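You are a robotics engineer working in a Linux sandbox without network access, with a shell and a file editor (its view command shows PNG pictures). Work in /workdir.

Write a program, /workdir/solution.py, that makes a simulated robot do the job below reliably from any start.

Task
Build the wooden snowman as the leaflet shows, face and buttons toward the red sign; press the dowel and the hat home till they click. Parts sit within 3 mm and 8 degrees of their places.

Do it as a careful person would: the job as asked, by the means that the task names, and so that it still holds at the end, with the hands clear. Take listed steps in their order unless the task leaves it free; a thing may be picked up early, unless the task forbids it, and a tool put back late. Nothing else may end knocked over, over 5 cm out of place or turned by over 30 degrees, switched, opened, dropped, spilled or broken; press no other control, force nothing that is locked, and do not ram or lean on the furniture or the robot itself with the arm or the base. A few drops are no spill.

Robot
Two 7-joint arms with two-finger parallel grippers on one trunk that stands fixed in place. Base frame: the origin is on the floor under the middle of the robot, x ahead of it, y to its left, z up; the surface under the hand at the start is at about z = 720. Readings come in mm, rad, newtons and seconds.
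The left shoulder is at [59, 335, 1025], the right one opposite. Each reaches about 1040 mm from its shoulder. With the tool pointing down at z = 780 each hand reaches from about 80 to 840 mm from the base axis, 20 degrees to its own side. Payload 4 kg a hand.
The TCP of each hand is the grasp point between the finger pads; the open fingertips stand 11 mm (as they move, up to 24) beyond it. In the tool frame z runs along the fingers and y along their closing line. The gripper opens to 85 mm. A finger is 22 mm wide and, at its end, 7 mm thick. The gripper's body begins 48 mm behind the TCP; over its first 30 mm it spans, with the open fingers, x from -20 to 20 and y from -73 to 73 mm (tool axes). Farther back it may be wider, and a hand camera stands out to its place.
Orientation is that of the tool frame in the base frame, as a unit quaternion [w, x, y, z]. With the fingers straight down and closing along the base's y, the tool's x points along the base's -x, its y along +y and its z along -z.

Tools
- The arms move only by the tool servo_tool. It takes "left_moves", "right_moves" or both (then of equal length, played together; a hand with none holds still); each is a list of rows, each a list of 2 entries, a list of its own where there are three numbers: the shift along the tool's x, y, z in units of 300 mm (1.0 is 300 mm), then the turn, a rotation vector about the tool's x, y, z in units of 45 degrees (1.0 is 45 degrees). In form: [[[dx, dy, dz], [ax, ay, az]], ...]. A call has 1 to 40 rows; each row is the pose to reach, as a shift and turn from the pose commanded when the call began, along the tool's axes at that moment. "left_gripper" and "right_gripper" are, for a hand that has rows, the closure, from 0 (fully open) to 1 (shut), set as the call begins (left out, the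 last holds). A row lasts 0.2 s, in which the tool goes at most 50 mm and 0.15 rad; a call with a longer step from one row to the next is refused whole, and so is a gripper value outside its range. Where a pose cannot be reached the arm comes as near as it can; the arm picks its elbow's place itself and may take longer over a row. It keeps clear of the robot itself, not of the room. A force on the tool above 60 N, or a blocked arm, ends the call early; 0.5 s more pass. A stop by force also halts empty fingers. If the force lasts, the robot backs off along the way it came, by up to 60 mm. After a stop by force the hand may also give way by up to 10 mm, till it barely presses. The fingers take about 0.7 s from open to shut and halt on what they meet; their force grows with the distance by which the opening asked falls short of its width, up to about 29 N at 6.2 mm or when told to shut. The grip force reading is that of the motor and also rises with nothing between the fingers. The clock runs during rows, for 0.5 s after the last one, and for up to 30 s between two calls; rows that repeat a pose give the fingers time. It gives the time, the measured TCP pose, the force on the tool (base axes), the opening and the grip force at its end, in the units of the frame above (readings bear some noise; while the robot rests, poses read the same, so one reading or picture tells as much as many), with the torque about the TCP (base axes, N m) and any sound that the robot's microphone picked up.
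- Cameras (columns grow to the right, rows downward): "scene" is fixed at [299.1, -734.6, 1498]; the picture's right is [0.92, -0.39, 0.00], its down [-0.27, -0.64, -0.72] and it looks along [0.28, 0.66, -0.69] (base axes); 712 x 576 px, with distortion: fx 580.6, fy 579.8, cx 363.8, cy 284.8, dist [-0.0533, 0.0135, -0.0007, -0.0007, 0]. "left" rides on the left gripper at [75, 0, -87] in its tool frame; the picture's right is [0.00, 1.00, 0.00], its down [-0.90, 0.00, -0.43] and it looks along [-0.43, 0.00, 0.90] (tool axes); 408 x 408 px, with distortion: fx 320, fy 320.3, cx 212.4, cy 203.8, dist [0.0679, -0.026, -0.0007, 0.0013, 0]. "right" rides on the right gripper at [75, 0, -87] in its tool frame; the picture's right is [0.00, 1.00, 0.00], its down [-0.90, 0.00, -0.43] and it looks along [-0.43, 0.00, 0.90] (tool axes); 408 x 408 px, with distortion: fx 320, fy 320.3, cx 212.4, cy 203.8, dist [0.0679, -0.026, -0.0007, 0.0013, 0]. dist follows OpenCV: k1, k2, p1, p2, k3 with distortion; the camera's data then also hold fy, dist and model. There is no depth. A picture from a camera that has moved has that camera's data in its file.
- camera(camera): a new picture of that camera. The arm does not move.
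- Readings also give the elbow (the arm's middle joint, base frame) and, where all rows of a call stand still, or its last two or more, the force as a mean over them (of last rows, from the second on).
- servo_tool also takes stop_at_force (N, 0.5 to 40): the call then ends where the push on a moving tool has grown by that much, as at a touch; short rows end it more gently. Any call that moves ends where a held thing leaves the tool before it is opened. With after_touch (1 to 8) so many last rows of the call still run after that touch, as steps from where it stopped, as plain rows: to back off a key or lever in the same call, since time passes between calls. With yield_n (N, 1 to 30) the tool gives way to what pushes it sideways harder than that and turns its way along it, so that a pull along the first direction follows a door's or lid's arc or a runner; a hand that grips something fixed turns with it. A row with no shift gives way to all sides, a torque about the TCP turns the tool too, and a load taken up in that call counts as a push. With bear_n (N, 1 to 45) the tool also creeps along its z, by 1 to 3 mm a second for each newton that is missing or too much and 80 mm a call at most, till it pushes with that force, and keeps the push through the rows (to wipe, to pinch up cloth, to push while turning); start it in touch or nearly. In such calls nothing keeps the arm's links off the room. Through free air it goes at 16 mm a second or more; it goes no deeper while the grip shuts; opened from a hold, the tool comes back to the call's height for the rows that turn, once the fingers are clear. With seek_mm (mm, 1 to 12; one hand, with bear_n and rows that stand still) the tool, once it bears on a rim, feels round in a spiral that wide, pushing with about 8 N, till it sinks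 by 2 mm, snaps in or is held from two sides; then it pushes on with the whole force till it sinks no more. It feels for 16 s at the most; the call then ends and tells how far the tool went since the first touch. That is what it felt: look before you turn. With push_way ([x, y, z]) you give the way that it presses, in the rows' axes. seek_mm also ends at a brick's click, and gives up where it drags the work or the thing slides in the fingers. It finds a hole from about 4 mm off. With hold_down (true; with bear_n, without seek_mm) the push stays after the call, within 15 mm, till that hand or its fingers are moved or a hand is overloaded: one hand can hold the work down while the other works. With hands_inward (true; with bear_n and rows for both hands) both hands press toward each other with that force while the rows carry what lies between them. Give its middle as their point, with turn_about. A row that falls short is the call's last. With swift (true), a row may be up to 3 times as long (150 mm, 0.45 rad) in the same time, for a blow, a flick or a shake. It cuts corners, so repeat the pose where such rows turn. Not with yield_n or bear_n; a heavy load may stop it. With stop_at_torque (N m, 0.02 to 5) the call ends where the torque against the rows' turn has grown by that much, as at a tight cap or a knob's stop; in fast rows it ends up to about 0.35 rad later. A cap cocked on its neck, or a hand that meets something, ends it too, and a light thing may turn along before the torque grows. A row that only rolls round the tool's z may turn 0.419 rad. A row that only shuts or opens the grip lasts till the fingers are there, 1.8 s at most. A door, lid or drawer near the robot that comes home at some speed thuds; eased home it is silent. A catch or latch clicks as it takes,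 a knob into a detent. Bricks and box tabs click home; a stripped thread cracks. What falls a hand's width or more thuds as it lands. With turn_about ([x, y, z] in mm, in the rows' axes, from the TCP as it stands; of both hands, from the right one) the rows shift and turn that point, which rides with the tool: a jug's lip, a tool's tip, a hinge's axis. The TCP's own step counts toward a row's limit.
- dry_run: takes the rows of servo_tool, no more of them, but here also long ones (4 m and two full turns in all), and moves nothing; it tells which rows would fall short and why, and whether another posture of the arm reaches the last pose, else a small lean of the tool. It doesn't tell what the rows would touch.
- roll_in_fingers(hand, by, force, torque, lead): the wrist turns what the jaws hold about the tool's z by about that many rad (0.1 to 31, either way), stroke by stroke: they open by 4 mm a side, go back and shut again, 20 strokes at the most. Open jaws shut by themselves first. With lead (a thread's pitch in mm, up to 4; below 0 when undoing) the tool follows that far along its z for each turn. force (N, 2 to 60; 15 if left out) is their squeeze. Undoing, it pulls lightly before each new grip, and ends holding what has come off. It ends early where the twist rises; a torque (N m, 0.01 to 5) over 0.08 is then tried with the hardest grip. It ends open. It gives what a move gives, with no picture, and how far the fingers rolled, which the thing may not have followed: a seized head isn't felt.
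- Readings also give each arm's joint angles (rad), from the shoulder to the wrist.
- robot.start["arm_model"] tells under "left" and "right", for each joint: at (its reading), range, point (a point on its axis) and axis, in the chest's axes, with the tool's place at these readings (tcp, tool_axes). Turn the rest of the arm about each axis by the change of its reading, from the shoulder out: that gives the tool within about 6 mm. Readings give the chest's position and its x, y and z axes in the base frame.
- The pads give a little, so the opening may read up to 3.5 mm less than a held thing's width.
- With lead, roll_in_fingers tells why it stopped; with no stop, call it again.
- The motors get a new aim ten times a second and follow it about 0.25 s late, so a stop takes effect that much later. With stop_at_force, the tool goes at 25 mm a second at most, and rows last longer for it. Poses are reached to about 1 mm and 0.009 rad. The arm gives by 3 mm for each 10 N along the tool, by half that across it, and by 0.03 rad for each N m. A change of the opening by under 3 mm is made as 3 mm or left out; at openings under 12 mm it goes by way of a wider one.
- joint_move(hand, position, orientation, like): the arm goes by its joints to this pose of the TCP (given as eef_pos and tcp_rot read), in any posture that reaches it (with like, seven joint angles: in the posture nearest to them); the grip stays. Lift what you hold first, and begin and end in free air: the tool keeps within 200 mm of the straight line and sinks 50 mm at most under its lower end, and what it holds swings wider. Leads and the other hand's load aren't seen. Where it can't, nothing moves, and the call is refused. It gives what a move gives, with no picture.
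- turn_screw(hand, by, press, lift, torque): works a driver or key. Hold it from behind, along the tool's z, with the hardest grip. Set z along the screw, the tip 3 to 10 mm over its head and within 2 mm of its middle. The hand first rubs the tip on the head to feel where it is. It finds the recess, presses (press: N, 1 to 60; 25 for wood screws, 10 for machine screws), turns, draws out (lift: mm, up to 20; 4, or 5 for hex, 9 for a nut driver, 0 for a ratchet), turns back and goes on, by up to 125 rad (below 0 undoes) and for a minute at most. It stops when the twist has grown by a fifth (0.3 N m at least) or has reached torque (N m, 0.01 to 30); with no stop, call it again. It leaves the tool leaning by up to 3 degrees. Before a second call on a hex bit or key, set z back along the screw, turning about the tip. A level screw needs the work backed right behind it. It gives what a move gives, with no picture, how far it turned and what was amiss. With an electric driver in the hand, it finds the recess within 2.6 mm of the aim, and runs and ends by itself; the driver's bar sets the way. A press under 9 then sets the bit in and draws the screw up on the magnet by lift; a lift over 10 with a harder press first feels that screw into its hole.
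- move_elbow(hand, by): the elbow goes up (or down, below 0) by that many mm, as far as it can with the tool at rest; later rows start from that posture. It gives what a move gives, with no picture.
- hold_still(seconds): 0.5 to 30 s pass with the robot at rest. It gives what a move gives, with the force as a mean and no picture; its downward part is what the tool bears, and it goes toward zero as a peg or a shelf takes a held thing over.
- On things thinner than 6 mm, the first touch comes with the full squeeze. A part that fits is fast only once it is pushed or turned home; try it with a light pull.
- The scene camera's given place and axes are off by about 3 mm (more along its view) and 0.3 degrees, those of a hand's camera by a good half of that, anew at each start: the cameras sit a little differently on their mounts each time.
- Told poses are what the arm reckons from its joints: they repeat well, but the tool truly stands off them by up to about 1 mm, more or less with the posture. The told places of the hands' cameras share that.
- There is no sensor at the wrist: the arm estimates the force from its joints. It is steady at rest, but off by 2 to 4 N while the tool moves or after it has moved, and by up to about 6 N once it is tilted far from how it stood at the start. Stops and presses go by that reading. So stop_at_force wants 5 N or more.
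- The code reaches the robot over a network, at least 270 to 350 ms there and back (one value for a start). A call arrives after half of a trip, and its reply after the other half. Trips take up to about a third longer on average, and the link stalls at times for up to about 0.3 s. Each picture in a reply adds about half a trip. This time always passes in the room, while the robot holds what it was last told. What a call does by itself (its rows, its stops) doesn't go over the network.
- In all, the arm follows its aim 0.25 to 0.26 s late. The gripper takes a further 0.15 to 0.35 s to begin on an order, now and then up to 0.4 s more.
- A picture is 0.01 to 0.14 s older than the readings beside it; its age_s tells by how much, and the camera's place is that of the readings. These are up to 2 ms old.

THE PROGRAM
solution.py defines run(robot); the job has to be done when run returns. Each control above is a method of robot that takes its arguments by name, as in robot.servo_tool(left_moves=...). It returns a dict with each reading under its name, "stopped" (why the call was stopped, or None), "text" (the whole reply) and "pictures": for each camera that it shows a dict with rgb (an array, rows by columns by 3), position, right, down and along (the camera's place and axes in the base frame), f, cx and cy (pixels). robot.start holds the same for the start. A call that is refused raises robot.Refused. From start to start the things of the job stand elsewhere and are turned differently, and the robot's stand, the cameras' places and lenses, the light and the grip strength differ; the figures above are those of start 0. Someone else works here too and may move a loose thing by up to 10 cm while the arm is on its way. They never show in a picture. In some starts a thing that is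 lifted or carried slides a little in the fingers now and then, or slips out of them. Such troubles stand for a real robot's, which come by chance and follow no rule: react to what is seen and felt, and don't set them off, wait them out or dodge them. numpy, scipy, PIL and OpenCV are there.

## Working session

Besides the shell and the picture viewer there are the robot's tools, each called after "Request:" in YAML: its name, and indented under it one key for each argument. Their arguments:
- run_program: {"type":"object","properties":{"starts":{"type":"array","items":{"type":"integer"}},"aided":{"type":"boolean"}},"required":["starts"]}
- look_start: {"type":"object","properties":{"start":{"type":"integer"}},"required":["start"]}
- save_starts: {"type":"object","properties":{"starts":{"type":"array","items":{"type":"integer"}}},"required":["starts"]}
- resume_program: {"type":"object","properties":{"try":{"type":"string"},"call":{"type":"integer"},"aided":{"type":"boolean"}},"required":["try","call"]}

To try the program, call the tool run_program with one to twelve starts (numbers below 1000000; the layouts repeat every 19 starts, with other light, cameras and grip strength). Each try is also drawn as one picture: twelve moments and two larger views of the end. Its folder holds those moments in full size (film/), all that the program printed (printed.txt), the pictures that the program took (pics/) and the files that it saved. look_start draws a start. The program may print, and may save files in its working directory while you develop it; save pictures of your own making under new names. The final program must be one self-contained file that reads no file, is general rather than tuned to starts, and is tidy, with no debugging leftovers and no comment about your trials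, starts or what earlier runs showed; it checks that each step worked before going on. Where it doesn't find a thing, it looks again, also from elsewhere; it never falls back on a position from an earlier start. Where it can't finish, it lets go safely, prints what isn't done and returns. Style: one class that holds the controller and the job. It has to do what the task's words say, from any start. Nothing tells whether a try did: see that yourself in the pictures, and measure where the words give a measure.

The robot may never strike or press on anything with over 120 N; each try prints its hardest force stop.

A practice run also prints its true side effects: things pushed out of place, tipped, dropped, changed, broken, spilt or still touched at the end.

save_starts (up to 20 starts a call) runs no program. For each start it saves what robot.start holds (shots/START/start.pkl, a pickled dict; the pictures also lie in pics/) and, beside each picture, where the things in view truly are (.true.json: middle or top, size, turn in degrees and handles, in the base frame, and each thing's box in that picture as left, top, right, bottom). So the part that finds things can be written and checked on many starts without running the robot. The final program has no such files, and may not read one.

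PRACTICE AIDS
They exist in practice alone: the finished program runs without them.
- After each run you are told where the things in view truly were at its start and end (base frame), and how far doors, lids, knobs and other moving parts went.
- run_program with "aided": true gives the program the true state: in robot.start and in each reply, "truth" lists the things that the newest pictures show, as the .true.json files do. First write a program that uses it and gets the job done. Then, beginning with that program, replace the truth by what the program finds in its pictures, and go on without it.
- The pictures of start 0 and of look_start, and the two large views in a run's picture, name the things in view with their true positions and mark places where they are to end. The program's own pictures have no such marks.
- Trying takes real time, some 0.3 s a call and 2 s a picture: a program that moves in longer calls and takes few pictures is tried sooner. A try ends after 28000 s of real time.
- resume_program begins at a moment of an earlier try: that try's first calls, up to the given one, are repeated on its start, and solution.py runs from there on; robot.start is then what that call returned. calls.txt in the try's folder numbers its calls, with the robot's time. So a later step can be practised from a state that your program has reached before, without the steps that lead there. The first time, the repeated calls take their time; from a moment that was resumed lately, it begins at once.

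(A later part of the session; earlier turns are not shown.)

```bash
cd /workdir && cat src/e_motion.py
```

```text
# ---------------------------------------------------------------- the robot and its job

HIGH = 970.0
TRIES = 12
JOINT_STIFFNESS = 1.0e6


class SnowmanBuilder:
    """Controls both arms and builds the snowman step by step, checking each step by eye or by feel."""

    def __init__(self, robot):
        self.robot = robot
        self.readings = dict(robot.start)
        chest = pose(robot.start['chest position'], np.array(robot.start['chest axes']).T)
        self.arms = {hand: arm_of(robot.start['arm_model'][hand], chest) for hand in HANDS}
        self.aim = {hand: self.tool(hand) for hand in HANDS}
        self.slack = dict(self.aim)
        self.mount = {hand: MOUNT for hand in HANDS}
        self.gains = {hand: balance(robot.start['pictures'][hand]['rgb'], None) for hand in HANDS}
        self.held = {hand: None for hand in HANDS}
        self.where = {}
        self.rests = {}
        self.board = None
        self.leaflet = None
        self.calibrated = set()
        self.built = set()
        self.clicks = 0
        self.snapped = set()
        self.tried = []
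        self.prodded = set()
        self.troubled = False

    # ------------------------------------------------------------ readings

    def tool(self, hand):
        rotation = Rotation.from_quat(np.roll(self.readings[hand + '_tcp_rot'], -1))
        return pose(self.readings[hand + '_eef_pos'], rotation.as_matrix())

    def joints(self, hand):
        return np.array(self.readings[hand + '_joint angles'])

    def opening(self, hand):
        return min(self.readings[hand + '_gripper_width'], FULL_OPENING)

    def force(self, hand):
        return np.array(self.readings[hand + '_ft_force'])

    def note(self, reply):
        """Takes in a reply, and raises if a hand has lost what it held."""
        self.readings.update(reply)
        self.clicks += any(text.startswith('heard') and ('snap' in text or 'click' in text)
                           for text in reply['text'].splitlines())
        for hand, load in self.held.items():
            if load and self.opening(hand) < 0.5 * load.width:
                self.held[hand], self.aim[hand] = None, self.tool(hand)
                raise RuntimeError(f'the {load.name} slipped out of the fingers')

    def picture(self, hand):
        picture = self.robot.camera(camera=hand)['pictures'][hand]
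        self.gains[hand] = balance(picture['rgb'], self.gains[hand])
        return make_view(picture, hand, self.tool(hand), self.mount[hand], self.opening(hand), self.gains[hand])

    # ------------------------------------------------------------ room to move

    def gaps(self, points, ignore=()):
        """How far each point is from the nearest known thing on the table."""
        gap = np.full(points.shape[:-1], 1e3)
        things = {**{name: (PARTS[name], frame) for name, frame in self.where.items()}, **self.rests}
        for name, (part, frame) in things.items():
            if name not in ignore:
                gap = np.minimum(gap, distance_from(part, frame, points) + 2 * part.soft)
        if self.leaflet is not None:
            ahead, aside, up = np.moveaxis((points - place(self.leaflet)) @ self.leaflet[:3, :3], -1, 0)
            gap = np.minimum(gap, np.hypot(np.maximum(-ahead, 0), np.maximum(np.maximum(abs(aside) - 230, up - 330), 0)))
        return gap

    def hand_balls(self, hand, opening=None):
        balls = gripper_balls(self.opening(hand) if opening is None else opening)
        if self.held[hand] is None:
            return balls
        return np.vstack([balls, balls_of(PARTS[self.held[hand].name], self.held[hand].grip)])

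    def clearance(self, hand, joints, opening=None, ignore=()):
        """The least gap in each posture between an arm and the things, the table or the other arm."""
        points, radii = arm_balls(self.arms[hand], joints, self.hand_balls(hand, opening))
        gap = self.gaps(points, ignore) - radii
        gap = np.minimum(gap, points[..., 2] - radii - np.where(radii < 4, TABLE - 3, BOARD))
        if 'other arm' not in ignore:
            other = OTHER[hand]
            others, sizes = arm_balls(self.arms[other], self.joints(other), self.hand_balls(other))
            gap = np.minimum(gap, (norm(points[..., None, :] - others) - sizes).min(-1) - radii - 15)
        return gap.min(-1)

    # ------------------------------------------------------------ moving

    def servo(self, hand, path, opening=None, **options):
        """Sends the tool through these poses; tells whether it was let go all the way."""
        while path:
            base = inverse(self.aim[hand])
            steps = list(itertools.takewhile(lambda step: norm(turn_of(step)) < 165, (base @ p for p in path[:40])))
            options[hand + '_moves'] = [[(place(s) / 300).tolist(), (turn_of(s) / 45).tolist()] for s in steps]
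            if opening is not None:
                options[hand + '_gripper'] = float(np.clip(1 - opening / FULL_OPENING, 0, 1))
            reply = self.robot.servo_tool(**options)
            self.note(reply)
            if reply['stopped'] or 'short' in reply['text']:
                self.aim[hand] = self.tool(hand)
                if not (self.held[hand] and 'left the tool' in str(reply['stopped'])):
                    return False
                offsets = inverse(self.aim[hand]) @ np.array(path[:len(steps)])
                path = path[(norm(place(offsets)) + 5 * norm(turn_of(offsets))).argmin():]
            else:
                self.aim[hand], path = path[len(steps) - 1], path[len(steps):]
        return True

    def move(self, hand, goal, step=20, opening=None, rest=1, **options):
        return self.servo(hand, line(self.aim[hand], goal, step) + [goal] * rest, opening, **options)

    def pace(self, hand):
        """The length of a row through free air."""
        return 30 if self.held[hand] else 45

    def set_opening(self, hand, opening):
        for _ in range(3):
            if self.servo(hand, [self.aim[hand]] * 2, opening):
                break

    def narrow(self, hand, opening):
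        """Brings empty fingers closer together, after drawing them back from what lies between them."""
        widths = np.linspace(self.opening(hand), opening, 5)
        if min(self.clearance(hand, self.joints(hand), width) for width in widths) < 5:
            self.move(hand, self.aim[hand] @ pose(-Z * 50))
        self.set_opening(hand, opening)

    def give(self, hand, way):
        """How the tool shifts and turns for each newton that pushes it along a direction."""
        jac = jacobian(*forward(self.arms[hand], self.joints(hand)), 1)
        change, fingers = jac @ jac[:3].T @ way / JOINT_STIFFNESS, self.tool(hand)[:3, 2]
        return np.r_[change[:3] + 0.15 * (way + fingers * (fingers @ way)), np.degrees(change[3:])]

    def push(self, hand, goal, way, limit, point=np.zeros(3), step=2.5, stay=False):
        """Moves along a direction to a pose in short steps, till a click or a force limit in N, and stays or eases off.

        A point of the tool is steered along its line against the arm's give. Tells how far short it ends."""
        def miss():
            return place(goal @ pose(point)) - place(self.tool(hand) @ pose(point))
        clicks, give, left = self.clicks, self.give(hand, way), miss() @ way
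        soft = give[:3] @ way
        free_trim = place(self.aim[hand] @ pose(point)) - place(self.tool(hand) @ pose(point))
        load_trim, lag, blocked, going = np.zeros(3), 0.0, 0.0, True

        def aim(short, lag):
            at = moved(goal, free_trim + load_trim * lag - way * short)
            return nudged(at, give * lag / soft, np.eye(3))
        for _ in range(60):
            if left < 0.4 or lag > limit * soft or self.clicks > clicks or not going:
                break
            stride = min(step, left + 0.3)
            depth, short = left - stride - lag, left - stride * (1 - blocked)
            going = self.move(hand, aim(short, short - depth), step=step + 2)
            before, left = left, miss() @ way
            lag, blocked = left - depth, np.clip(1.3 - 1.6 * (before - left) / stride, 0, 1)
            if lag < 3:
                free_trim = free_trim + 0.4 * (miss() - way * left)
            else:
                load_trim = load_trim + 0.4 * (miss() - way * left) / lag
        self.slack[hand] = aim(left, 0) if lag > 1.5 and going else self.aim[hand]
        if lag > 1.5 and going and not stay:
            self.move(hand, self.slack[hand], step=8)
        return left

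    def way_up(self, hand, start, posture, height, is_free):
        """A free way from a pose up to a height, and its postures; None if the arm has none."""
        arm = self.arms[hand]
        inward = unit((arm.points[1] - place(start)) * [1, 1, 0])
        for retreat, (knee, back) in itertools.product((0, 60), ((height, 0), (height - 50, 120), (0, 120), (0, 220))):
            clear = start @ pose(-Z * retreat)
            corners = [start, clear, raised(clear, knee), moved(raised(clear, height), inward * back)]
            path = [start] + [at for one, other in zip(corners, corners[1:]) if (one != other).any()
                              for at in line(one, other, self.pace(hand))]
            joints = followed(arm, posture, path)
            if joints is not None and is_free(joints):
                return path, joints
        return None

    def routes(self, hand, goal, posture, is_free):
        """Ways to a pose, the lowest first; each is a list of legs (by joints or not, poses, postures)."""
        arm, start = self.arms[hand], self.aim[hand]
        for height in (0, max(place(start)[2], place(goal)[2]) + 40, HIGH, HIGH + 90):
            ends = [self.way_up(hand, *end, height, is_free) for end in ((start, self.joints(hand)), (goal, posture))]
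            if None in ends:
                continue
            (rise, risen), (sink, sunk) = ends[0], (part[::-1] for part in ends[1])
            for laps in (0, 1, -1):
                path = line(rise[-1], sink[0], self.pace(hand), laps) + sink[1:]
                crossed = followed(arm, risen[-1], path) if len(path) < 70 else None
                if crossed is not None:
                    yield [(False, rise[1:] + path, np.vstack([risen, crossed]))]
            if height >= HIGH:
                yield [(False, rise, risen), (True, sink[:1], np.linspace(risen[-1], sunk[0], 30)), (False, sink, sunk)]

    def go(self, hand, goal, opening=None, may_park=True, may_swing=True):
        """Brings the tool to a pose by a way that touches nothing; tells whether it got there."""
        if opening is not None and opening < self.opening(hand) - 5:
            self.narrow(hand, opening)
        arm = self.arms[hand]
        (easy,), (room,) = postures(arm, [goal])
        needed = min(13.5, self.clearance(hand, easy, opening, ('other arm',)),
                     self.clearance(hand, self.joints(hand), opening)) - 1.5

        def is_free(joints):
            return self.clearance(hand, np.vstack([joints, (joints[1:] + joints[:-1]) / 2]), opening).min() >= needed
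        best = None
        for legs in self.routes(hand, goal, easy, is_free):
            joints = np.vstack([leg[2] for leg in legs])
            if not is_free(joints) or len(legs) > 1 and not may_swing:
                continue
            strain = max(0, abs(joints[-1] - easy)[:4].max() - 0.3) \
                + 3 * max(0, min(room, 0.3) - joint_room(arm, joints[-1]))
            cost = len(joints) + 100 * strain + 15 * len(legs)
            if best is None or cost < best[0]:
                best = cost, legs
            if strain == 0 and len(joints) < 45:
                break
        if best is None:
            return may_park and self.park(OTHER[hand]) and self.go(hand, goal, opening, False, may_swing)
        for by_joints, path, joints in best[1]:
            if by_joints and not self.swing_over(hand, path[0], joints[-1]):
                return self.go(hand, goal, opening, may_park, False)
            if not by_joints and not self.servo(hand, path + [path[-1]], opening):
                return False
        return True

    def swing_over(self, hand, goal, posture):
        orientation = np.roll(Rotation.from_matrix(goal[:3, :3]).as_quat(), 1)
        try:
            reply = self.robot.joint_move(hand=hand, position=place(goal).tolist(), orientation=orientation.tolist(),
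                                          like=posture.tolist())
        except self.robot.Refused:
            return False
        self.note(reply)
        self.aim[hand] = self.tool(hand) if reply['stopped'] else goal
        return not reply['stopped']

    def park(self, hand):
        """Takes an empty hand out of the other one's way; tells whether it moved."""
        spot = np.array([430, SIDE[hand] * 430, HIGH + 30])
        if self.held[hand] or norm(place(self.aim[hand]) - spot) < 60:
            return False
        return self.go_to_best(hand, [(tool(spot, azimuth), 0) for azimuth in range(0, 360, 30)], may_park=False)

    def go_to_best(self, hand, choices, opening=None, margin=12, may_park=True):
        """Goes to the best of several (pose, cost) that is in reach and clear; tells whether there was one."""
        if not choices:
            return False
        joints, room = postures(self.arms[hand], [goal for goal, _ in choices])
        costs = [cost for _, cost in choices] + 8 * abs(joints - self.joints(hand)).sum(-1) + cramp(room)
        idle = ('other arm',) if may_park and not self.held[OTHER[hand]] else ()
        usable = (room > 0.12) & (self.clearance(hand, joints, opening, idle) > margin)
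        order = [i for i in np.argsort(costs) if usable[i]]
        return any(self.go(hand, choices[i][0], opening, may_park) for i in order[:8])

    def nearest_to(self, point, choices, opening, margin=12, hands=HANDS):
        """Brings the nearest empty hand that can to the best of several (pose, cost), and tells which it is."""
        for hand in sorted(hands, key=lambda side: norm(self.arms[side].points[1] - point)):
            if not self.held[hand] and self.go_to_best(hand, choices, opening, margin):
                return hand
        raise RuntimeError('no hand can get there')
```

```bash
cd /workdir && cat src/f_look.py
```

```text
    # ------------------------------------------------------------ finding the things

    def look(self, target, eyes, distance=160, hands=HANDS, ignore=()):
        """A picture of a point from the best of some (direction, cost) that has a free line of sight."""
        choices = []
        for way, cost in eyes:
            gap = self.gaps(target + np.outer(np.linspace(30, distance, 14), way), ignore).min()
            eye = along(target + way * distance, -way)
            choices += [(eye @ turn(Z * roll) @ turn(X * -8) @ inverse(MOUNT), cost + 15 * max(0, 12 - gap))
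                        for roll in range(0, 360, 30) if gap > 0]
        return self.picture(self.nearest_to(target, choices, FULL_OPENING, hands=hands))

    def unhidden(self, view, frame, ignore):
        """A view without the things that stand between its camera and a pose."""
        eye = place(view.camera)
        solids = [solid for name, other in self.where.items() if name not in (*ignore, 'stand', 'dowel')
                  and norm(place(other) - eye) < norm(place(frame) - eye) for solid in solids_of(PARTS[name], other)]
        if 'dowel' in self.built and 'dowel' not in ignore:
            above = (inverse(self.where['dowel']) @ frame)[2, 3] + 10
            solids += solids_of(cut(PARTS['dowel'], min(above, 70), 80), self.where['dowel'])
        return covered(view, solids, 3)

    def overview(self, round_number):
        """Pictures of the whole table from above, from other places in each round."""
        x, tilt = ((590, 25.5), (500, 25.5), (640, 45))[round_number % 3]
        views = []
        for hand, y in (('left', 330), ('right', -110), ('right', -370), ('left', 90)):
            if self.go(hand, viewpoint(np.array([x, y, BOARD]), 450, tool((0, 0, 0), 0, tilt, 180)[:3, :3], 0)):
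                views.append(self.picture(hand))
        return views

    def survey(self, wanted):
        """Finds the loose things anew, and looks from elsewhere as long as one of the wanted ones is missing."""
        for round_number in range(3):
            views = self.overview(round_number)
            if self.leaflet is None:
                self.leaflet, self.board = leaflet_in(views), board_in(views)
            solids = [solid for name in self.built for solid in solids_of(PARTS[name], self.where[name])]
            if self.leaflet is not None:
                solids.append(box(self.leaflet @ pose(Z * 100), 1, 215, 100))
            self.identify([covered(view, solids, 2) for view in views])
            if all(name in self.where for name in wanted):
                return
        raise RuntimeError('cannot see the ' + ' or the '.join(name for name in wanted if name not in self.where))

    def identify(self, views):
        """Gives each loose part the likeliest place that the views show and that no likelier part takes."""
        loose = [name for name in STEPS if name not in self.built]
        if 'stand' not in self.where:
            loose.append('stand')
        for name in loose:
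            self.where.pop(name, None)
        for rank, least in ((0, 0.55), (1, 0.5), (0, 0.35), (1, 0.35)):
            found = [(score, name, frame) for name in loose if name not in self.where
                     for model, frames in restings(name)[rank:rank + 1] for score, frame in sightings(model, frames, views)]
            for score, name, frame in sorted(found, key=lambda entry: -entry[0]):
                taken = any(norm((place(frame) - place(self.where[other]))[:2]) < 18 for other in loose if other in self.where)
                if score > least and name not in self.where and not taken:
                    self.where[name] = frame
        if all(name in loose and name in self.where for name in TWIGS):
            self.where.update(zip(TWIGS, sorted((self.where[name] for name in TWIGS), key=lambda frame: -frame[1, 3])))
        for name in RESTS:
            if name in self.where and name + ' rest' not in self.rests:
                self.note_rest(name)

    def note_rest(self, name):
        radius, height = RESTS[name]
        at = pose((*place(self.where[name])[:2], BOARD + height / 2))
        self.rests[name + ' rest'] = shape('blue', radius, height / 2, []), at

    def stand_in(self, view):
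        """The stand's pose in a view, turned as its sign tells; None if it isn't about where it was."""
        stand = self.where['stand']
        view = self.unhidden(view, stand, ('sign',))
        yaws = range(-20, 21, 10) if 'sign' in self.where else range(0, 360, 10)
        sign, share = recognised(PARTS['sign'], [stand @ turn(Z * yaw) @ SIGN_AT for yaw in yaws], [view],
                                 [2, 2, 0.5, 0, 0, 5], 12)
        stand = along(place(stand), Z, (place(sign) - place(stand)) @ sign[:3, 0] * sign[:3, 0])
        stand, rim_share = recognised(PARTS['stand'], [stand], [covered(view, solids_of(PARTS['sign'], sign), 6)],
                                      [3, 3, 4, 0, 0, 0])
        return stand if share > 0.5 and rim_share > 0.7 else None

    def set_stand(self, stand):
        """Notes the stand's pose, and with it that of everything on it."""
        stand = pose((*place(stand)[:2], BOARD + PARTS['stand'].half), stand[:3, :3])
        change = stand @ inverse(self.where['stand'])
        for name, frame in self.where.items():
            if name in self.built or name in STEPS and self.is_mounted(name, frame):
                self.where[name] = change @ frame
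        self.where['stand'], self.where['sign'] = stand, stand @ SIGN_AT

    def find_stand(self):
        """Measures where the stand is now and where its sign faces."""
        for attempt in range(3):
            eyes = [(heading(180 + aside + 100 * attempt, rise), abs(aside) / 3 + abs(rise - 55))
                    for aside in range(-60, 61, 30) for rise in (40, 55, 70)]
            stand = self.stand_in(self.look(place(self.where['stand']), eyes, 230, ignore=('stand', 'sign', *STEPS)))
            if stand is not None:
                return self.set_stand(stand)
            found = sightings(PARTS['stand'], restings('stand')[0][1], self.overview(attempt))
            if found:
                self.set_stand(pose(place(found[0][1]), self.where['stand'][:3, :3]))
                del self.where['sign']
        raise RuntimeError('cannot see the stand with its sign')

    def calibrate(self, hand):
        """Measures how a camera sits on its hand, from pictures of the stand with the hand rolled four ways."""
        top = place(self.where['stand']) + Z * PARTS['stand'].half
        azimuth = bearing(top - self.arms[hand].points[1])
        views, stands = [], []
        for roll, distance in ((180, 240), (180, 150), (-70 * SIDE[hand], 150), (0, 150)):
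            choices = [(viewpoint(top, distance + more, tool(top, azimuth, 25, roll + aside)[:3, :3], 0), more + abs(aside))
                       for more in (0, 40) for aside in (0, -30, 30)]
            if self.go_to_best(hand, choices):
                view = self.picture(hand)
                stand = self.stand_in(view)
                if stand is not None:
                    views.append(covered(view, solids_of(PARTS['sign'], stand @ SIGN_AT), 6))
                    stands.append(stand)
                    self.set_stand(stand)
        if len(views) < 3 or np.ptp(place(np.array(stands)), axis=0)[:2].max() > 12:
            raise RuntimeError(f'the {hand} camera did not get a steady sight of the stand')
        self.mount[hand], middle = fitted_mount(views, stands)
        self.set_stand(pose(middle, self.where['stand'][:3, :3]))
        self.calibrated.add(hand)

    def model(self, name, frame):
        """The model of as much of a part as shows at this pose."""
        part = PARTS[name]
        if name == 'dowel' and frame[2, 2] > 0.9:
            return STANDING_DOWEL
        if name in PLUGGED and self.is_mounted(name, frame):
            return cut(part, SOCKET_DEPTH - part.half, 99)
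        return cut(part, 2 - part.half, part.half - 2) if part.colour == 'white' and name in self.built else part

    def inspect(self, name):
        """Measures a part's pose from two or more sides; tells whether it was there."""
        part, frame = PARTS[name], self.where[name]
        mounted = self.is_mounted(name, frame)
        guesses = [pose(place(frame), way[:3, :3]) for _, ways in restings(name) for way in ways
                   if name != 'dowel' or abs(way[2, 2] - frame[2, 2]) < 0.5]
        if mounted:
            guesses = [frame @ turn(Z * yaw) for yaw in (range(-45, 46, 15) if name == 'scarf' else [0])]
        rise = 25 if mounted else 45 if part.colour == 'white' or name in ('dowel', 'crown') else 60
        front = bearing(frame[:3, 0]) + TAILS * (name == 'scarf') if mounted and name in FACING else None
        views, sides = [], []
        while True:
            eyes = [(heading(azimuth, up), abs(up - rise) + (0 if front is None else abs(wrapped(azimuth - front)) / 2))
                    for azimuth in range(0, 360, 30) for up in (rise - 15, rise, rise + 15)
                    if all(45 < abs(wrapped(azimuth - side)) < (135 if len(sides) == 1 else 181) for side in sides)]
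            view = self.look(place(frame), eyes, 140 + part.half, ignore=(name, name + ' rest'))
            views.append(self.unhidden(view, frame, (name,)))
            sides.append(bearing(place(view.camera) - place(frame)))
            tilt = 0 if part.colour == 'white' else 6
            frame, share = recognised(self.model(name, frame), guesses, views, [3, 3, 4, tilt, tilt, 8],
                                      70 if name in TWIGS and not mounted else 30)
            lead = math.inf
            if part.colour == 'white' and share > 0.3:
                ways = ALL_WAYS[:1 if name in self.built else 2 if mounted else None]
                frame, lead = likeliest_turn(part, pose(place(frame), self.where[name][:3, :3]), views, ways)
                frame, share = fit(self.model(name, frame), frame, views, [1, 1, 1, 2, 2, 4], reaches=(4, 2.5, 1.5))
                front = None if part.round else bearing(frame[:3, 0])
            self.trace(name, frame, share, lead, views)
            if share < (0.3 if len(views) == 1 else 0.65 if name in TWIGS else 0.5):
                return False
            if len(views) > 1 and lead > 1.0 or len(views) > 3:
                break
        self.where[name] = self.settled(name, banded(frame, views) if name == 'crown' else frame)
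        self.where.update({plug: self.seat(plug) for plug in PLUGGED if plug in self.built and HOSTS[plug] == name})
        return True

    def settled(self, name, frame):
        """A measured pose, made level and set on its support where it nearly is."""
        part, frame = PARTS[name], righted(name, frame)
        if self.is_mounted(name, frame) and name not in ('large ball', 'buttoned ball', 'scarf', 'head', 'brim'):
            return frame
        way = frame[:3, 2]
        if name == 'dowel' and way[2] > 0.9:
            return moved(frame, way * (BOARD - underside(part, frame)))
        level = Z * np.sign(way[2]) if abs(way[2]) > 0.7 else unit(way * [1, 1, 0])
        if norm(swing(way, level)) < 5:
            frame = turned(frame, swing(way, level))
        if name in PLUGGED and frame[2, 0] > 0.97:
            frame = along(place(frame), frame[:3, 2], Z)
        gaps = [height - underside(part, frame) for height in (TABLE, BOARD)]
        gaps += [BOARD + part.raised - frame[2, 3]] if part.raised else []
        gaps += [self.seat(name)[2, 3] - frame[2, 3]] if name in STACKED else []
        gap = min(gaps, key=abs)
        return moved(frame, Z * gap) if abs(gap) < 2.5 else frame

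    def locate(self, name):
        """Measures where a part is: where it was, or else on the snowman, or else anywhere on the table."""
        if name in self.where and self.inspect(name):
            return
        self.find_stand()
        self.where[name] = self.seat(name)
        if self.inspect(name):
            return
        if name not in self.built:
            self.survey([name])
            if self.inspect(name):
                return
        raise RuntimeError(f'cannot make out how the {name} lies')
```

```bash
cd /workdir && sed -n 1,300p src/g_job.py
```

```text
    # ------------------------------------------------------------ planning

    def seat(self, name):
        """The pose in which the leaflet shows a part."""
        if name in PLUGGED:
            host, way, distance = PLUGGED[name]
            return self.where[host] @ along(way * distance, way, Z)
        return self.where['stand'] @ pose(Z * STACKED[name])

    def is_mounted(self, name, frame):
        """Whether a part at this pose is in the stand, on the dowel or in its socket, home or not."""
        if name in PLUGGED and PLUGGED[name][0] not in self.built or name != 'dowel' and 'dowel' not in self.built:
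            return False
        offset = inverse(self.seat(name)) @ frame
        return norm(place(offset)[:2]) < 10 and abs(offset[2, 2]) > 0.9 and place(offset)[2] > -6 \
            and self.depth(name, frame) > 0

    def depth(self, name, frame):
        """How far a part's leading end is past the mouth."""
        return (place(frame) - self.mouth(name)) @ self.way_in(name) + PARTS[name].half

    def mouth(self, name):
        """Where a part's leading end meets what it goes onto or into."""
        host = HOSTS[name]
        way, reach = (PLUGGED[name][1], PARTS[host].radius) if name in PLUGGED else (Z, PARTS[host].half)
        return place(self.where[host] @ pose(way * reach))

    def way_in(self, name):
        return -self.seat(name)[:3, 2]

    def way_out(self, name, frame):
        """The straight shift that takes a part from a pose into free air."""
        if not self.is_mounted(name, frame):
            return frame[:3, 2] * 45 if name == 'dowel' and frame[2, 2] > 0.9 else Z * 25
        return self.mouth(name) - self.way_in(name) * (PARTS[name].half + 10) - place(frame)

    def grasps(self, name, frame):
        """The tool poses, in a part's frame, that take it as deep as the fingertips may go where it lies; their costs."""
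        part, mounted = PARTS[name], self.is_mounted(name, frame)
        on_rest = part.raised and abs(frame[2, 3] - BOARD - part.raised) < 3
        up, height = Z, frame[2, 3] - (BOARD if on_rest or mounted and name in PLUGGED else underside(part, frame))
        if name == 'scarf':
            up, height = frame[:3, 2], math.inf if mounted else part.half
        corners = box(pose(), 11, part.radius + 12, 0)
        tools, costs = [], []
        for hold, spare, cost in holds(name, on_rest, mounted):
            at = frame @ hold
            if at[2, 2] < (0.1 if mounted else -0.35) and abs(at[2, 1]) < 0.5:
                room = height + ((carried(at, corners) - place(frame)) @ up).min() - min(2, 0.06 * height)
                short = max(0, -room / max(-at[:3, 2] @ up, 0.1))
                if short < spare:
                    tools.append(hold @ pose(-Z * (short + fingertip(part.width))))
                    costs.append(cost + 60 / (spare + 2 - short) + 100 * abs(at[2, 1]))
        return np.array(tools).reshape(-1, 4, 4), np.array(costs)

    def rate(self, hand, name, frame, tools):
        """The cost of each way to hold a part at a pose and on the way out of it; infinite where it can't be done."""
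        costs, at = np.full(len(tools), np.inf), frame @ tools
        fair = (at[:, 2, 2] < 0.2) & (abs(at[:, 2, 1]) < 0.95)
        if fair.any():
            at = at[fair]
            out = Z if name in self.built else self.way_out(name, frame)
            goals = np.concatenate([at, moved(at, out), at @ pose(-Z * 50)])
            joints, room = postures(self.arms[hand], goals)
            ignore = (name, name + ' rest', 'other arm', *(['head'] if name == 'scarf' and name in self.built else []))
            gap = np.minimum(*(self.clearance(hand, joints, opening, ignore)
                               for opening in (PARTS[name].width, self.gape(name))))
            each = np.where((room > 0.15) & (gap > 0.3), cramp(room) + 2 * np.maximum(10 - gap, 0), np.inf)
            costs[fair] = each.reshape(3, -1).max(0)
        return costs

    def gape(self, name):
        return 2 * PARTS[name].radius + min(16, 2.5 * PARTS[name].radius)

    def seats(self, name, hand):
        """The poses on the snowman to which a hand could bring a part next, with their costs."""
        part, seat, frame = PARTS[name], self.seat(name), self.where[name]
        if name in PLUGGED:
            return [(seat @ turn(Z * roll * SIDE[hand] * (name == 'nose')), 60 - roll) for roll in (60, 52)]
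        if part.round:
            return [(seat @ turn(Z * yaw), 0) for yaw in range(0, 360, 30)]
        off = abs(turn_of(inverse(seat) @ frame)[2]) if self.is_mounted(name, frame) and frame[2, 2] > 0 else 360
        return [(seat, 0)] + [(seat @ turn(Z * yaw), 100 + abs(yaw)) for yaw in range(-150, 181, 30)
                              if 0 < abs(yaw) < off - 15]

    def stopovers(self, name):
        """The poses on the board from which a part may be easier to bring to its seat, with their costs."""
        part, frame = PARTS[name], self.where[name]
        ways = [] if name == 'dowel' and frame[2, 2] > 0.9 else [pose(axes=frame[:3, :3])]
        if name in PLUGGED:
            ways = [along((0, 0, 0), X, Z)]
        elif name != 'dowel':
            tipped = [turn(heading(bearing(frame[:3, 2]) + a) * 90) @ ways[0] for a in range(0, 360, 45)]
            ways += [pose()] + [way for way in tipped if way[2, 2] > frame[2, 2] + 0.7]
        for way, spot, yaw in itertools.product(sorted(ways, key=lambda way: -way[2, 2]), self.free_spots(name),
                                                range(0, 360, 60)):
            target = pose(spot + Z * (BOARD - underside(part, way))) @ turn(Z * yaw) @ way
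            onward = self.best_move(name, target, self.seats).cost if name in PLUGGED else -200 * way[2, 2] - 60 * way[2, 0]
            yield target, onward

    def free_spots(self, name):
        """Two places on the board, in reach of both hands, that lie farthest from everything."""
        spots = np.array([(x, y, BOARD) for x in range(460, 620, 20) for y in range(-240, 241, 20)], float)
        room = self.gaps(spots + Z * 15)
        if self.board is not None:
            inside = [cv2.pointPolygonTest(self.board, (x, y), True) for x, y, _ in spots]
            room = np.minimum(room, 2 * np.array(inside))
        return [spots[side][room[side].argmax()] * [1, 1, 0] for side in (spots[:, 1] > 0, spots[:, 1] < 0)]

    def best_move(self, name, frame, targets):
        """The best hand and grip that bring a part from a pose to one of its targets, and that target."""
        best = Record(cost=np.inf)
        tools, costs = self.grasps(name, frame)
        for earlier in self.tried if len(tools) else ():
            offsets = inverse(earlier) @ frame @ tools
            costs = costs + 25 * (norm(place(offsets)) + norm(turn_of(offsets)) < 25)
        for hand in HANDS:
            pick = costs + self.rate(hand, name, frame, tools)
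            for target, cost in targets(name, hand):
                usable = np.flatnonzero(pick + cost < best.cost)
                totals = cost + pick[usable] + self.rate(hand, name, target, tools[usable])
                if totals.min(initial=np.inf) < best.cost:
                    best = Record(cost=totals.min(), hand=hand, grip=inverse(tools[usable[totals.argmin()]]), target=target)
        return best

    def plan(self, name):
        """How to bring a part to its seat, or else to a stopover."""
        best = self.best_move(name, self.where[name], self.seats)
        if best.cost == np.inf:
            stopovers = list(self.stopovers(name))
            best = self.best_move(name, self.where[name], lambda *_: stopovers)
        if best.cost == np.inf:
            raise RuntimeError(f'no hand can get at the {name}')
        return best

    # ------------------------------------------------------------ handling

    def take(self, name, hand, grip):
        """Takes hold of a part, after a last look that it is still there."""
        part, frame = PARTS[name], self.where[name]
        self.tried.append(frame @ inverse(grip))
        if not self.go(hand, self.tried[-1] @ pose(-Z * 50), self.gape(name)):
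            raise RuntimeError(f'there is no free way to the {name}')
        view = self.unhidden(self.picture(hand), frame, (name,))
        seen, share = recognised(self.model(name, frame), [frame], [view], [2, 2, 0.2, 0, 0, 0 if part.round else 1], 20)
        self.trace(name, seen, share, 0, [view])
        if share < 0.45 or norm(place(seen) - place(frame)) > 8:
            raise RuntimeError(f'the {name} is no longer where it was')
        at = seen @ inverse(grip)
        self.move(hand, at @ pose(-Z * 9), step=12)
        if self.push(hand, at, at[:3, 2], 3, step=5) > 4:
            self.draw_back(hand, name)
            raise RuntimeError(f'the fingers met something on their way to the {name}')
        self.grip(name, hand, seen)

    def grip(self, name, hand, frame):
        """Shuts the fingers on a part that lies between them."""
        part = PARTS[name]
        self.set_opening(hand, part.width - 1 if part.soft else 0)
        if not -5 < self.opening(hand) - part.width < 2:
            self.draw_back(hand, name)
            raise RuntimeError(f'the fingers missed the {name}')
        grip = inverse(self.tool(hand)) @ frame
        self.held[hand] = Record(name=name, grip=moved(grip, -Y * grip[1, 3]), width=self.opening(hand),
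                                 taken_at=self.tool(hand))
        del self.where[name]

    def let_go(self, hand):
        """Opens the fingers and draws them back."""
        load, self.held[hand] = self.held[hand], None
        self.where[load.name] = self.tool(hand) @ load.grip
        self.draw_back(hand, load.name)

    def draw_back(self, hand, name):
        self.set_opening(hand, self.gape(name))
        self.move(hand, self.aim[hand] @ pose(-Z * 45), step=12)

    def see_load(self, hand, view):
        """Measures how the held part sits in the fingers, in a view from either hand; tells what share of it fits."""
        load, at = self.held[hand], self.tool(hand)
        frame = at @ load.grip
        part = PARTS[load.name]
        if part.soft:
            part = squashed(part, load.grip[1, :3], self.opening(hand))
        elif load.name in PLUGGED and self.is_mounted(load.name, frame):
            part = cut(part, self.depth(load.name, frame) + 2 - part.half, 99)
        axes = along(place(frame), Z - at[:3, 1] * at[2, 1], np.cross(at[:3, 1], Z))[:3, :3]
        spread = [2, 0, 2, 0, 3, 0] if view.hand != hand else [0, 0.6, 0, 0, 0, 2] if load.name in PLUGGED \
            else [0.6, 0.6, 2, 1, 2, 3]
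        seen, share = fit(part, frame, [view], spread, axes)
        if share < 0.7 and (load.name in STACKED or view.hand != hand):
            starts = [turned(frame, axes[:, 1] * angle, place(at) + axes[:, 2] * 10) for angle in range(-30, 31, 10)]
            fits = [fit(part, match(part, start, view, 30, level=False)[1], [view], [4, 1, 4, 2, 6, 2], axes)
                    for start in starts]
            slid = max(fits, key=lambda entry: entry[1])
            if slid[1] > max(0.55, share + 0.12) and (view.hand == hand or self.confirms(hand, part, slid[0])):
                seen, share = slid
        self.trace(load.name, seen, share, 0, [view], part)
        if share > 0.45:
            load.grip = inverse(at) @ seen
        return share

    def confirms(self, hand, part, frame):
        """Whether a hand's own camera shows the part that it holds at this pose."""
        return fit(part, frame, [self.picture(hand)], [0.7, 0.7, 0.7, 1.5, 1.5, 1.5], reaches=(4, 2.5, 1.5))[1] > 0.65

    def hover(self, hand, target, elsewhere):
        """Brings the held part near its target, to where the hand's camera sees past it to the mouth."""
        load = self.held[hand]
        part, mouth = PARTS[load.name], self.mouth(load.name)
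        at = moved(target, self.way_out(load.name, target)) @ inverse(load.grip)
        shifts = np.array(list(itertools.product(range(-60, 61, 12), range(-60, 61, 12), (0, 20, 40))))
        shifts = np.concatenate([shifts - at[:3, 2] * back for back in (0, 60, 120)])
        sights = (mouth - place(at) - shifts) @ at[:3, :3] - CAMERA_AT
        between = CAMERA_AT + sights[:, None] * np.linspace(0.3, 1, 24)[:, None]
        balls = gripper_balls(self.opening(hand))
        if load.name == 'scarf':
            balls = np.vstack([balls, [[*tail.mean(0), 10] for tail in solids_of(part, load.grip)[1:]]])
        gap = np.minimum(distance_from(part, load.grip, between),
                         (norm(between[..., None, :] - balls[:, :3]) - balls[:, 3]).min(-1) - 2)
        if load.name in PLUGGED:
            gap = np.minimum(gap, 6 + self.gaps(carried(at, between) + shifts[:, None], (HOSTS[load.name],)))
        off_centre = np.degrees(np.arccos(unit(sights) @ CAMERA_WAY))
        usable = (gap.min(-1) > 9) & (off_centre < 26)
        if elsewhere:
            usable &= norm(place(at) + shifts - place(self.aim[hand])) > 30
        end_on = (unit(sights) @ at[2, :3] < -0.91) & (HOSTS[load.name] == 'dowel')
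        costs = np.where(usable, norm(shifts) + off_centre + 60 * end_on, np.inf)
        choices = [(moved(at, shifts[i]), costs[i]) for i in np.argsort(costs)[:120] if usable[i]]
        if not self.go_to_best(hand, choices, margin=5):
            raise RuntimeError(f'there is no free way to the snowman with the {load.name}')

    def see_host(self, host, view, least):
        """Measures the stand and a part on it in a view; tells whether at least this share of that part fitted."""
        for name in dict.fromkeys(('stand', host)):
            frame = self.where[name]
            model = DOWEL_TOP if name == 'dowel' else self.model(name, frame)
            top = frame @ pose(Z * model.half)
            spread = [2, 2, 0.3, 1, 1, 3] if model.colour == 'white' else [2, 2, 0.3, 0, 0, 0]
            seen, share = recognised(model, [frame], [self.unhidden(view, top, (name,))], spread, 12)
            self.trace(name, seen, share, 0, [view], model)
            if share < least and name == host:
                return False
            if name == 'dowel':
                foot = place(self.seat(name) @ pose(-Z * model.half))
                way = unit(place(seen @ pose(Z * model.half)) - foot)
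                self.where[name] = along(foot + way * model.half, way)
            elif name == host and name != 'stand':
                self.where[name] = seen
            elif share > 0.6:
                self.set_stand(seen)
        return True

    def sight(self, hand, attitude=pose()):
        """Measures the held part and what it goes onto or into; if need be from elsewhere, or after a search."""
        load = self.held[hand]
        for attempt, least in enumerate((0.78, 0.72, 0.66, 0.6)):
            if attempt == 2:
                self.go(hand, moved(load.taken_at, Z * 120))
                self.find_stand()
            self.hover(hand, self.seat(load.name) @ attitude, attempt % 2)
            view = self.picture(hand)
            if self.see_load(hand, view) <= 0.45 and load.name in STACKED:
                raise RuntimeError(f'cannot see how the {load.name} sits in the fingers')
            view = covered(view, solids_of(PARTS[load.name], view.tool @ load.grip), 4)
            if self.see_host(HOSTS[load.name], view, least):
                return
        raise RuntimeError(f'cannot see the {HOSTS[load.name]}')

    def insert(self, hand, target):
        """Brings the held part onto the dowel or into the stand, trying around the place seen if it meets the rim."""
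        load = self.held[hand]
        name, attitude = load.name, inverse(self.seat(load.name)) @ target
        tight = name in PRESSED
        for ahead, aside in ((0, 0), (1.3, 0), (-1.3, 0), (0, 1.3), (0, -1.3), (2.6, 0), (-2.6, 0), (0, 0)):
            self.sight(hand, attitude)
            target, way = self.seat(name) @ attitude, self.way_in(name)
            home = target @ inverse(load.grip)
            across = home[:3, 1]
            entry = moved(home, self.way_out(name, target) + aside * across + ahead * np.cross(across, way))
            lead = place(inverse(home) @ moved(target, way * PARTS[name].half))
            self.move(hand, moved(entry, -way * 3), step=12)
            self.push(hand, moved(entry, way * 16), way, 8 if tight else 4, lead)
            if PARTS[name].soft and (self.see_load(hand, self.picture(hand)) < 0.6
                                     or (self.tool(hand) @ load.grip)[2, 2] < 0.97):
                self.move(hand, moved(entry, -way * 15), step=6)
                raise RuntimeError(f'the {name} has tipped in the fingers')
            self.trace_push(name, 6 - self.depth(name, self.tool(hand) @ load.grip))
            if self.depth(name, self.tool(hand) @ load.grip) > 3:
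                if tight:
                    self.push(hand, moved(home, way * 2), way, 16)
                else:
                    self.move(hand, moved(home, -way * min(7, (place(home) - place(entry)) @ way - 16)), step=6)
                    self.push(hand, home, way, 3, step=4)
                self.trace_push(name, -self.depth(name, self.tool(hand) @ load.grip))
                if self.depth(name, self.tool(hand) @ load.grip) > 7:
                    return
            self.move(hand, entry, step=6)
        raise RuntimeError(f'the {name} does not go in')
```

```bash
cd /workdir && sed -n 300,600p src/g_job.py; cat src/z_run.py
```

```text
        raise RuntimeError(f'the {name} does not go in')

    def watch(self, hand):
        """Measures the held part and its host with the other hand's camera, from the side."""
        load = self.held[hand]
        host, way = HOSTS[load.name], self.way_in(load.name)
        best_rise = 25 if load.name == 'nose' else 5
        eyes = [(heading(bearing(way) + side * aside, rise), abs(aside - 95) + abs(rise - best_rise))
                for side in (1, -1) for aside in range(75, 116, 10) for rise in (5, 15, 25, 35)]
        view = self.look(self.mouth(load.name), eyes, 140, [OTHER[hand]], (host,))
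        view = covered(view, [carried(self.tool(hand), solid) for solid in finger_solids(self.opening(hand))], 4)
        if self.see_load(hand, self.unhidden(view, self.tool(hand) @ load.grip, ())) <= 0.45:
            raise RuntimeError(f'cannot see how the {load.name} sits in the fingers')
        frame, sides = self.where[host], self.model(host, self.where[host])
        view = self.unhidden(covered(view, solids_of(PARTS[load.name], self.tool(hand) @ load.grip), 4), frame, (host,))
        axes = along(place(frame), Z, way)[:3, :3]
        seen, share = max((fit(sides, moved(frame, axes[:, 0] * shift), [view], [3, 0, 2, 0, 1, 0], axes)
                           for shift in (0, -4, 4)), key=lambda entry: entry[1])
        self.trace(host, seen, share, 0, [view], sides)
        if share < 0.5:
            raise RuntimeError(f'the {host} is not where it was')
        level = Z * (frame[2, 3] - seen[2, 3])
        self.where[host] = moved(seen, level)
        load.grip = inverse(self.tool(hand)) @ moved(self.tool(hand) @ load.grip, level)

    def plug(self, hand):
        """Plugs the held part into its socket and lets it go, while the other hand holds the snowman down."""
        load, other = self.held[hand], OTHER[hand]
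        name = load.name
        full = self.depth(name, self.seat(name))

        def at(depth, up=0, aside=0):
            return self.seat(name) @ pose((up, aside, full - depth)) @ inverse(load.grip)

        def reached():
            return self.depth(name, self.tool(hand) @ load.grip)

        def advance(goal, limit):
            self.push(hand, goal, self.way_in(name), limit, place(load.grip @ pose(-Z * PARTS[name].half)))
            self.trace_push(name, -reached())
        if not self.is_mounted(name, self.tool(hand) @ load.grip):
            self.sight(hand)
            if not self.go(hand, at(-12)):
                raise RuntimeError(f'there is no free way to the snowman with the {name}')
        self.watch(hand)
        self.prodded.add(name)
        with self.pressing('crown', 10, [other], [at(reached()), at(full)]):
            for offset in ((0, 0), (0, 1.3), (0, -1.3), (1.1, 0), (-1.1, 0)):
                if reached() < 5 or not self.is_mounted(name, self.tool(hand) @ load.grip):
                    self.move(hand, at(-6, *offset), step=6)
                    advance(at(6.5, *offset), 4)
                if reached() >= 5:
                    advance(at(full + 1, *offset), 4)
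                    return self.let_go(hand)
            self.move(hand, at(-12), step=6)
        raise RuntimeError(f'the {name} does not go in')

    def pinch(self):
        """Presses the nose home by pinching it and the head, which leaves the loose stand where it is."""
        way = self.way_in('nose')
        back = place(self.where['head']) + way * PARTS['head'].radius
        span, now = ((back - place(frame)) @ way + PARTS['nose'].half for frame in (self.seat('nose'), self.where['nose']))
        middle = back - way * now / 2
        choices = [(tool(middle, bearing(way) + side * 90, tilt, roll) @ pose(-Z * 68), abs(tilt - 85) + 20 * (roll == 0))
                   for side in (1, -1) for tilt in (80, 85, 90) for roll in (180, 0)]
        hand = self.nearest_to(middle, choices, FULL_OPENING)
        start = self.aim[hand]
        self.move(hand, start @ pose(Z * 60), step=10)
        self.set_opening(hand, span - 5)
        self.trace_push('nose', self.opening(hand))
        if span - 3 < self.opening(hand) < span + 0.8:
            self.snapped.add('nose')
        self.set_opening(hand, FULL_OPENING)
        self.move(hand, start, step=12)
        self.where['nose'] = self.seat('nose')

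    def press_twigs(self):
        """Presses both twigs home at once, each hand bearing the other one's push."""
        twigs, end = dict(zip(HANDS, TWIGS)), pose(Z * PARTS['left twig'].half)
        for hand, name in twigs.items():
            at = tool(place(self.where[name] @ end), bearing(self.way_in(name)), 90 - ARM_ELEVATION, 180)
            self.nearest_to(place(at), [(at @ pose(-Z * (fingertip(0) + 15)), 0)], 0, 5, [hand])

        def advance(shifts):
            rows = [[[0, 0, shift / 300], [0, 0, 0]] for shift in shifts]
            self.note(self.robot.servo_tool(left_moves=rows, right_moves=rows))
            self.aim = {hand: self.tool(hand) for hand in HANDS}
        advance([5, 10, *range(12, 27), 26, 26])
        short = sum((place(self.seat(name) @ end) - place(self.tool(hand) @ pose(Z * fingertip(0)))) @ self.way_in(name)
                    for hand, name in twigs.items())
        self.trace_push('twigs', short)
        if -4.5 < short < 0.8:
            self.snapped.update(TWIGS)
        advance([*range(-1, -15, -2), -20, -35, -50, -50])

    def spin(self, hand, target):
        """Turns the held part on the dowel, as far toward the target as the arm can."""
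        lift = Z * (0 if 'crown' in self.built else 1.5)
        start = moved(self.aim[hand], lift)
        frame = self.tool(hand) @ self.held[hand].grip
        angle = wrapped(bearing(target[:3, 0]) - bearing(frame[:3, 0]))
        path = [turned(start, Z * a, place(frame)) for a in np.linspace(0, angle, 2 + int(abs(angle) / 4))]
        while len(path) > 1 and followed(self.arms[hand], self.joints(hand), path) is None:
            path.pop()
        self.servo(hand, path + [moved(path[-1], -lift)] * 2)

    def set_down(self, hand, target):
        """Stands the held part on the board."""
        at = target @ inverse(self.held[hand].grip)
        if not self.go(hand, moved(at, Z * 25)):
            raise RuntimeError('there is no free way to a free place on the board')
        self.see_load(hand, self.picture(hand))
        self.push(hand, target @ inverse(self.held[hand].grip), -Z, 3, step=6)

    def carry(self, name):
        """Takes a part and brings it to its seat, or else to a place from which that is easier."""
        plan = self.plan(name)
        hand, frame = plan.hand, self.where[name]
        self.trace_plan(name, plan)
        self.take(name, hand, plan.grip)
        if not self.is_mounted(name, plan.target):
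            self.move(hand, moved(self.aim[hand], self.way_out(name, frame)), step=10)
            self.set_down(hand, plan.target)
        elif name in PLUGGED:
            if not self.is_mounted(name, frame):
                self.move(hand, moved(self.aim[hand], self.way_out(name, frame)), step=10)
            self.held[hand].grip = self.held[hand].grip @ inverse(plan.target) @ self.seat(name)
            return self.plug(hand)
        elif self.is_mounted(name, frame) and frame[2, 2] * plan.target[2, 2] > 0.9:
            self.spin(hand, plan.target)
        else:
            self.move(hand, moved(self.aim[hand], self.way_out(name, frame)), step=10)
            clicks = self.clicks
            self.insert(hand, plan.target)
            if self.clicks > clicks:
                self.snapped.add(name)
        self.let_go(hand)

    @contextlib.contextmanager
    def pressing(self, name, limit, hands=HANDS, others=()):
        """Presses on top of a part with the tips of the shut fingers, clear of these poses of the other hand.

        A part that is pressed for its own sake is also brought onto the stand's axis."""
        top = pose(Z * PARTS[name].half)
        end, home = place(self.where[name] @ top), place(self.seat(name) @ top)
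        own, wide = gripper_balls(0), gripper_balls(25)
        choices = []
        for azimuth, tilt in itertools.product(range(0, 360, 15), (0, 10, 20, 30, 45, 60)):
            at = tool(end, azimuth, tilt, 180) @ pose((11 if tilt else 0, 0, -fingertip(0)))
            gap = min([50] + [(norm(carried(at, own[:, :3])[:, None] - carried(other, wide[:, :3]))
                               - own[:, 3:] - wide[:, 3]).min() for other in others])
            if gap > 12:
                choices.append((moved(at, Z * 12), tilt + 4 * max(0, 28 - gap)))
        hand = self.nearest_to(end, choices, 0, 3, hands)
        at, clicks = moved(self.aim[hand], -Z * 12), self.clicks
        tip = place(inverse(at) @ pose(end))
        self.push(hand, moved(at, -Z * 1.5), -Z, 1.5, tip, step=4)
        shift = np.zeros(3) if others else home - end
        short = self.push(hand, moved(at, shift - Z * 3), -Z, limit, tip, stay=True)
        self.trace_push(name, short)
        if self.clicks > clicks:
            self.snapped.add(name)
        self.where[name] = moved(self.where[name], shift)
        try:
            yield
        finally:
            self.move(hand, self.slack[hand], step=8)
            self.move(hand, moved(self.aim[hand], Z * 25), step=8)

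    def press(self, name):
        """Presses a part home."""
        with self.pressing(name, 48 if name in PRESSED and name not in self.snapped else 10):
            pass

    # ------------------------------------------------------------ the job

    def amend(self, name):
        """Does the next thing that a part needs as it was last seen; tells whether it needed anything."""
        frame = self.where[name]
        offset = inverse(self.seat(name)) @ frame
        proud, aside, twist = place(offset)[2], norm(place(offset)[:2]), abs(turn_of(offset)[2])
        loose = not self.is_mounted(name, frame) or offset[2, 2] < 0 or name in TWIGS and proud > 6
        if loose and name in self.prodded:
            self.prodded.remove(name)
            self.do_step(HOSTS[name])
        elif loose:
            self.snapped.discard(name)
            self.carry(name)
        elif name == 'nose' and (name not in self.snapped or proud > 3.5):
            self.pinch()
        elif name == TWIGS[-1] and not self.snapped.issuperset(TWIGS):
            self.press_twigs()
        elif name in PRESSED and name not in self.snapped or name == 'crown' and aside > 2:
            self.press(name)
        elif name in STACKED and name not in (*PRESSED, *self.built) and proud > 2:
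            self.press(name)
        elif name in FACING and twist > (4 if name == 'scarf' else 2 if name in self.built else 3):
            self.carry(name)
        else:
            return False
        return True

    def free_hands(self):
        """Puts down whatever the hands hold."""
        for hand, load in self.held.items():
            if load:
                frame = self.tool(hand) @ load.grip
                if not self.is_mounted(load.name, frame):
                    spot = min(self.free_spots(load.name), key=lambda at: norm(at - place(frame)))
                    target = pose(spot, (load.taken_at @ load.grip)[:3, :3])
                    try:
                        self.set_down(hand, moved(target, Z * (BOARD - underside(PARTS[load.name], target))))
                    except RuntimeError:
                        drop = underside(PARTS[load.name], self.tool(hand) @ load.grip) - TABLE
                        self.push(hand, moved(self.aim[hand], -Z * drop), -Z, 3, step=6)
                self.let_go(hand)

    @contextlib.contextmanager
    def attempt(self, what):
        """Reports whatever goes wrong inside instead of passing it on."""
        try:
            yield
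        except Exception as trouble:
            print(f'{what}: {trouble}')
            self.troubled = True

    def do_step(self, name):
        """Works on one step of the leaflet until its part is seen to be right; tells whether it is."""
        self.tried.clear()
        for _ in range(TRIES):
            with self.attempt(name):
                self.free_hands()
                just_put_on = name not in self.built and self.is_mounted(name, self.where.get(name, pose()))
                if self.troubled or name in FACING and just_put_on:
                    self.find_stand()
                self.troubled = False
                self.locate(name)
                if not self.amend(name):
                    self.built.add(name)
                    return True
        return False

    def prepare(self):
        """Finds the things and gets to know the cameras; tells whether it could."""
        for _ in range(4):
            with self.attempt('first look'):
                self.where.clear()
                self.survey(['stand'])
                for hand in HANDS:
                    if hand not in self.calibrated:
                        self.calibrate(hand)
                return True
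        return False

    def review(self):
        """Looks the snowman over and rights what has turned, leans or has come loose; tells what stays wrong."""
        with self.attempt('stand'):
            self.find_stand()
        wrong = [name for name in (*FACING, 'crown') if not self.do_step(name)]
        for name in PLUGGED:
            self.built.discard(name)
            if not self.do_step(name):
                wrong.append(name)
        return wrong

    def build(self):
        undone = list(STEPS)
        if self.prepare():
            undone = list(itertools.dropwhile(self.do_step, STEPS)) or self.review()
        with self.attempt('letting go'):
            self.free_hands()
        for hand in HANDS:
            with self.attempt(f'{hand} hand'):
                self.park(hand)
        print('Not done: ' + ', '.join(undone) if undone else 'The snowman is built.')


def run(robot):
    SnowmanBuilder(robot).build()
```

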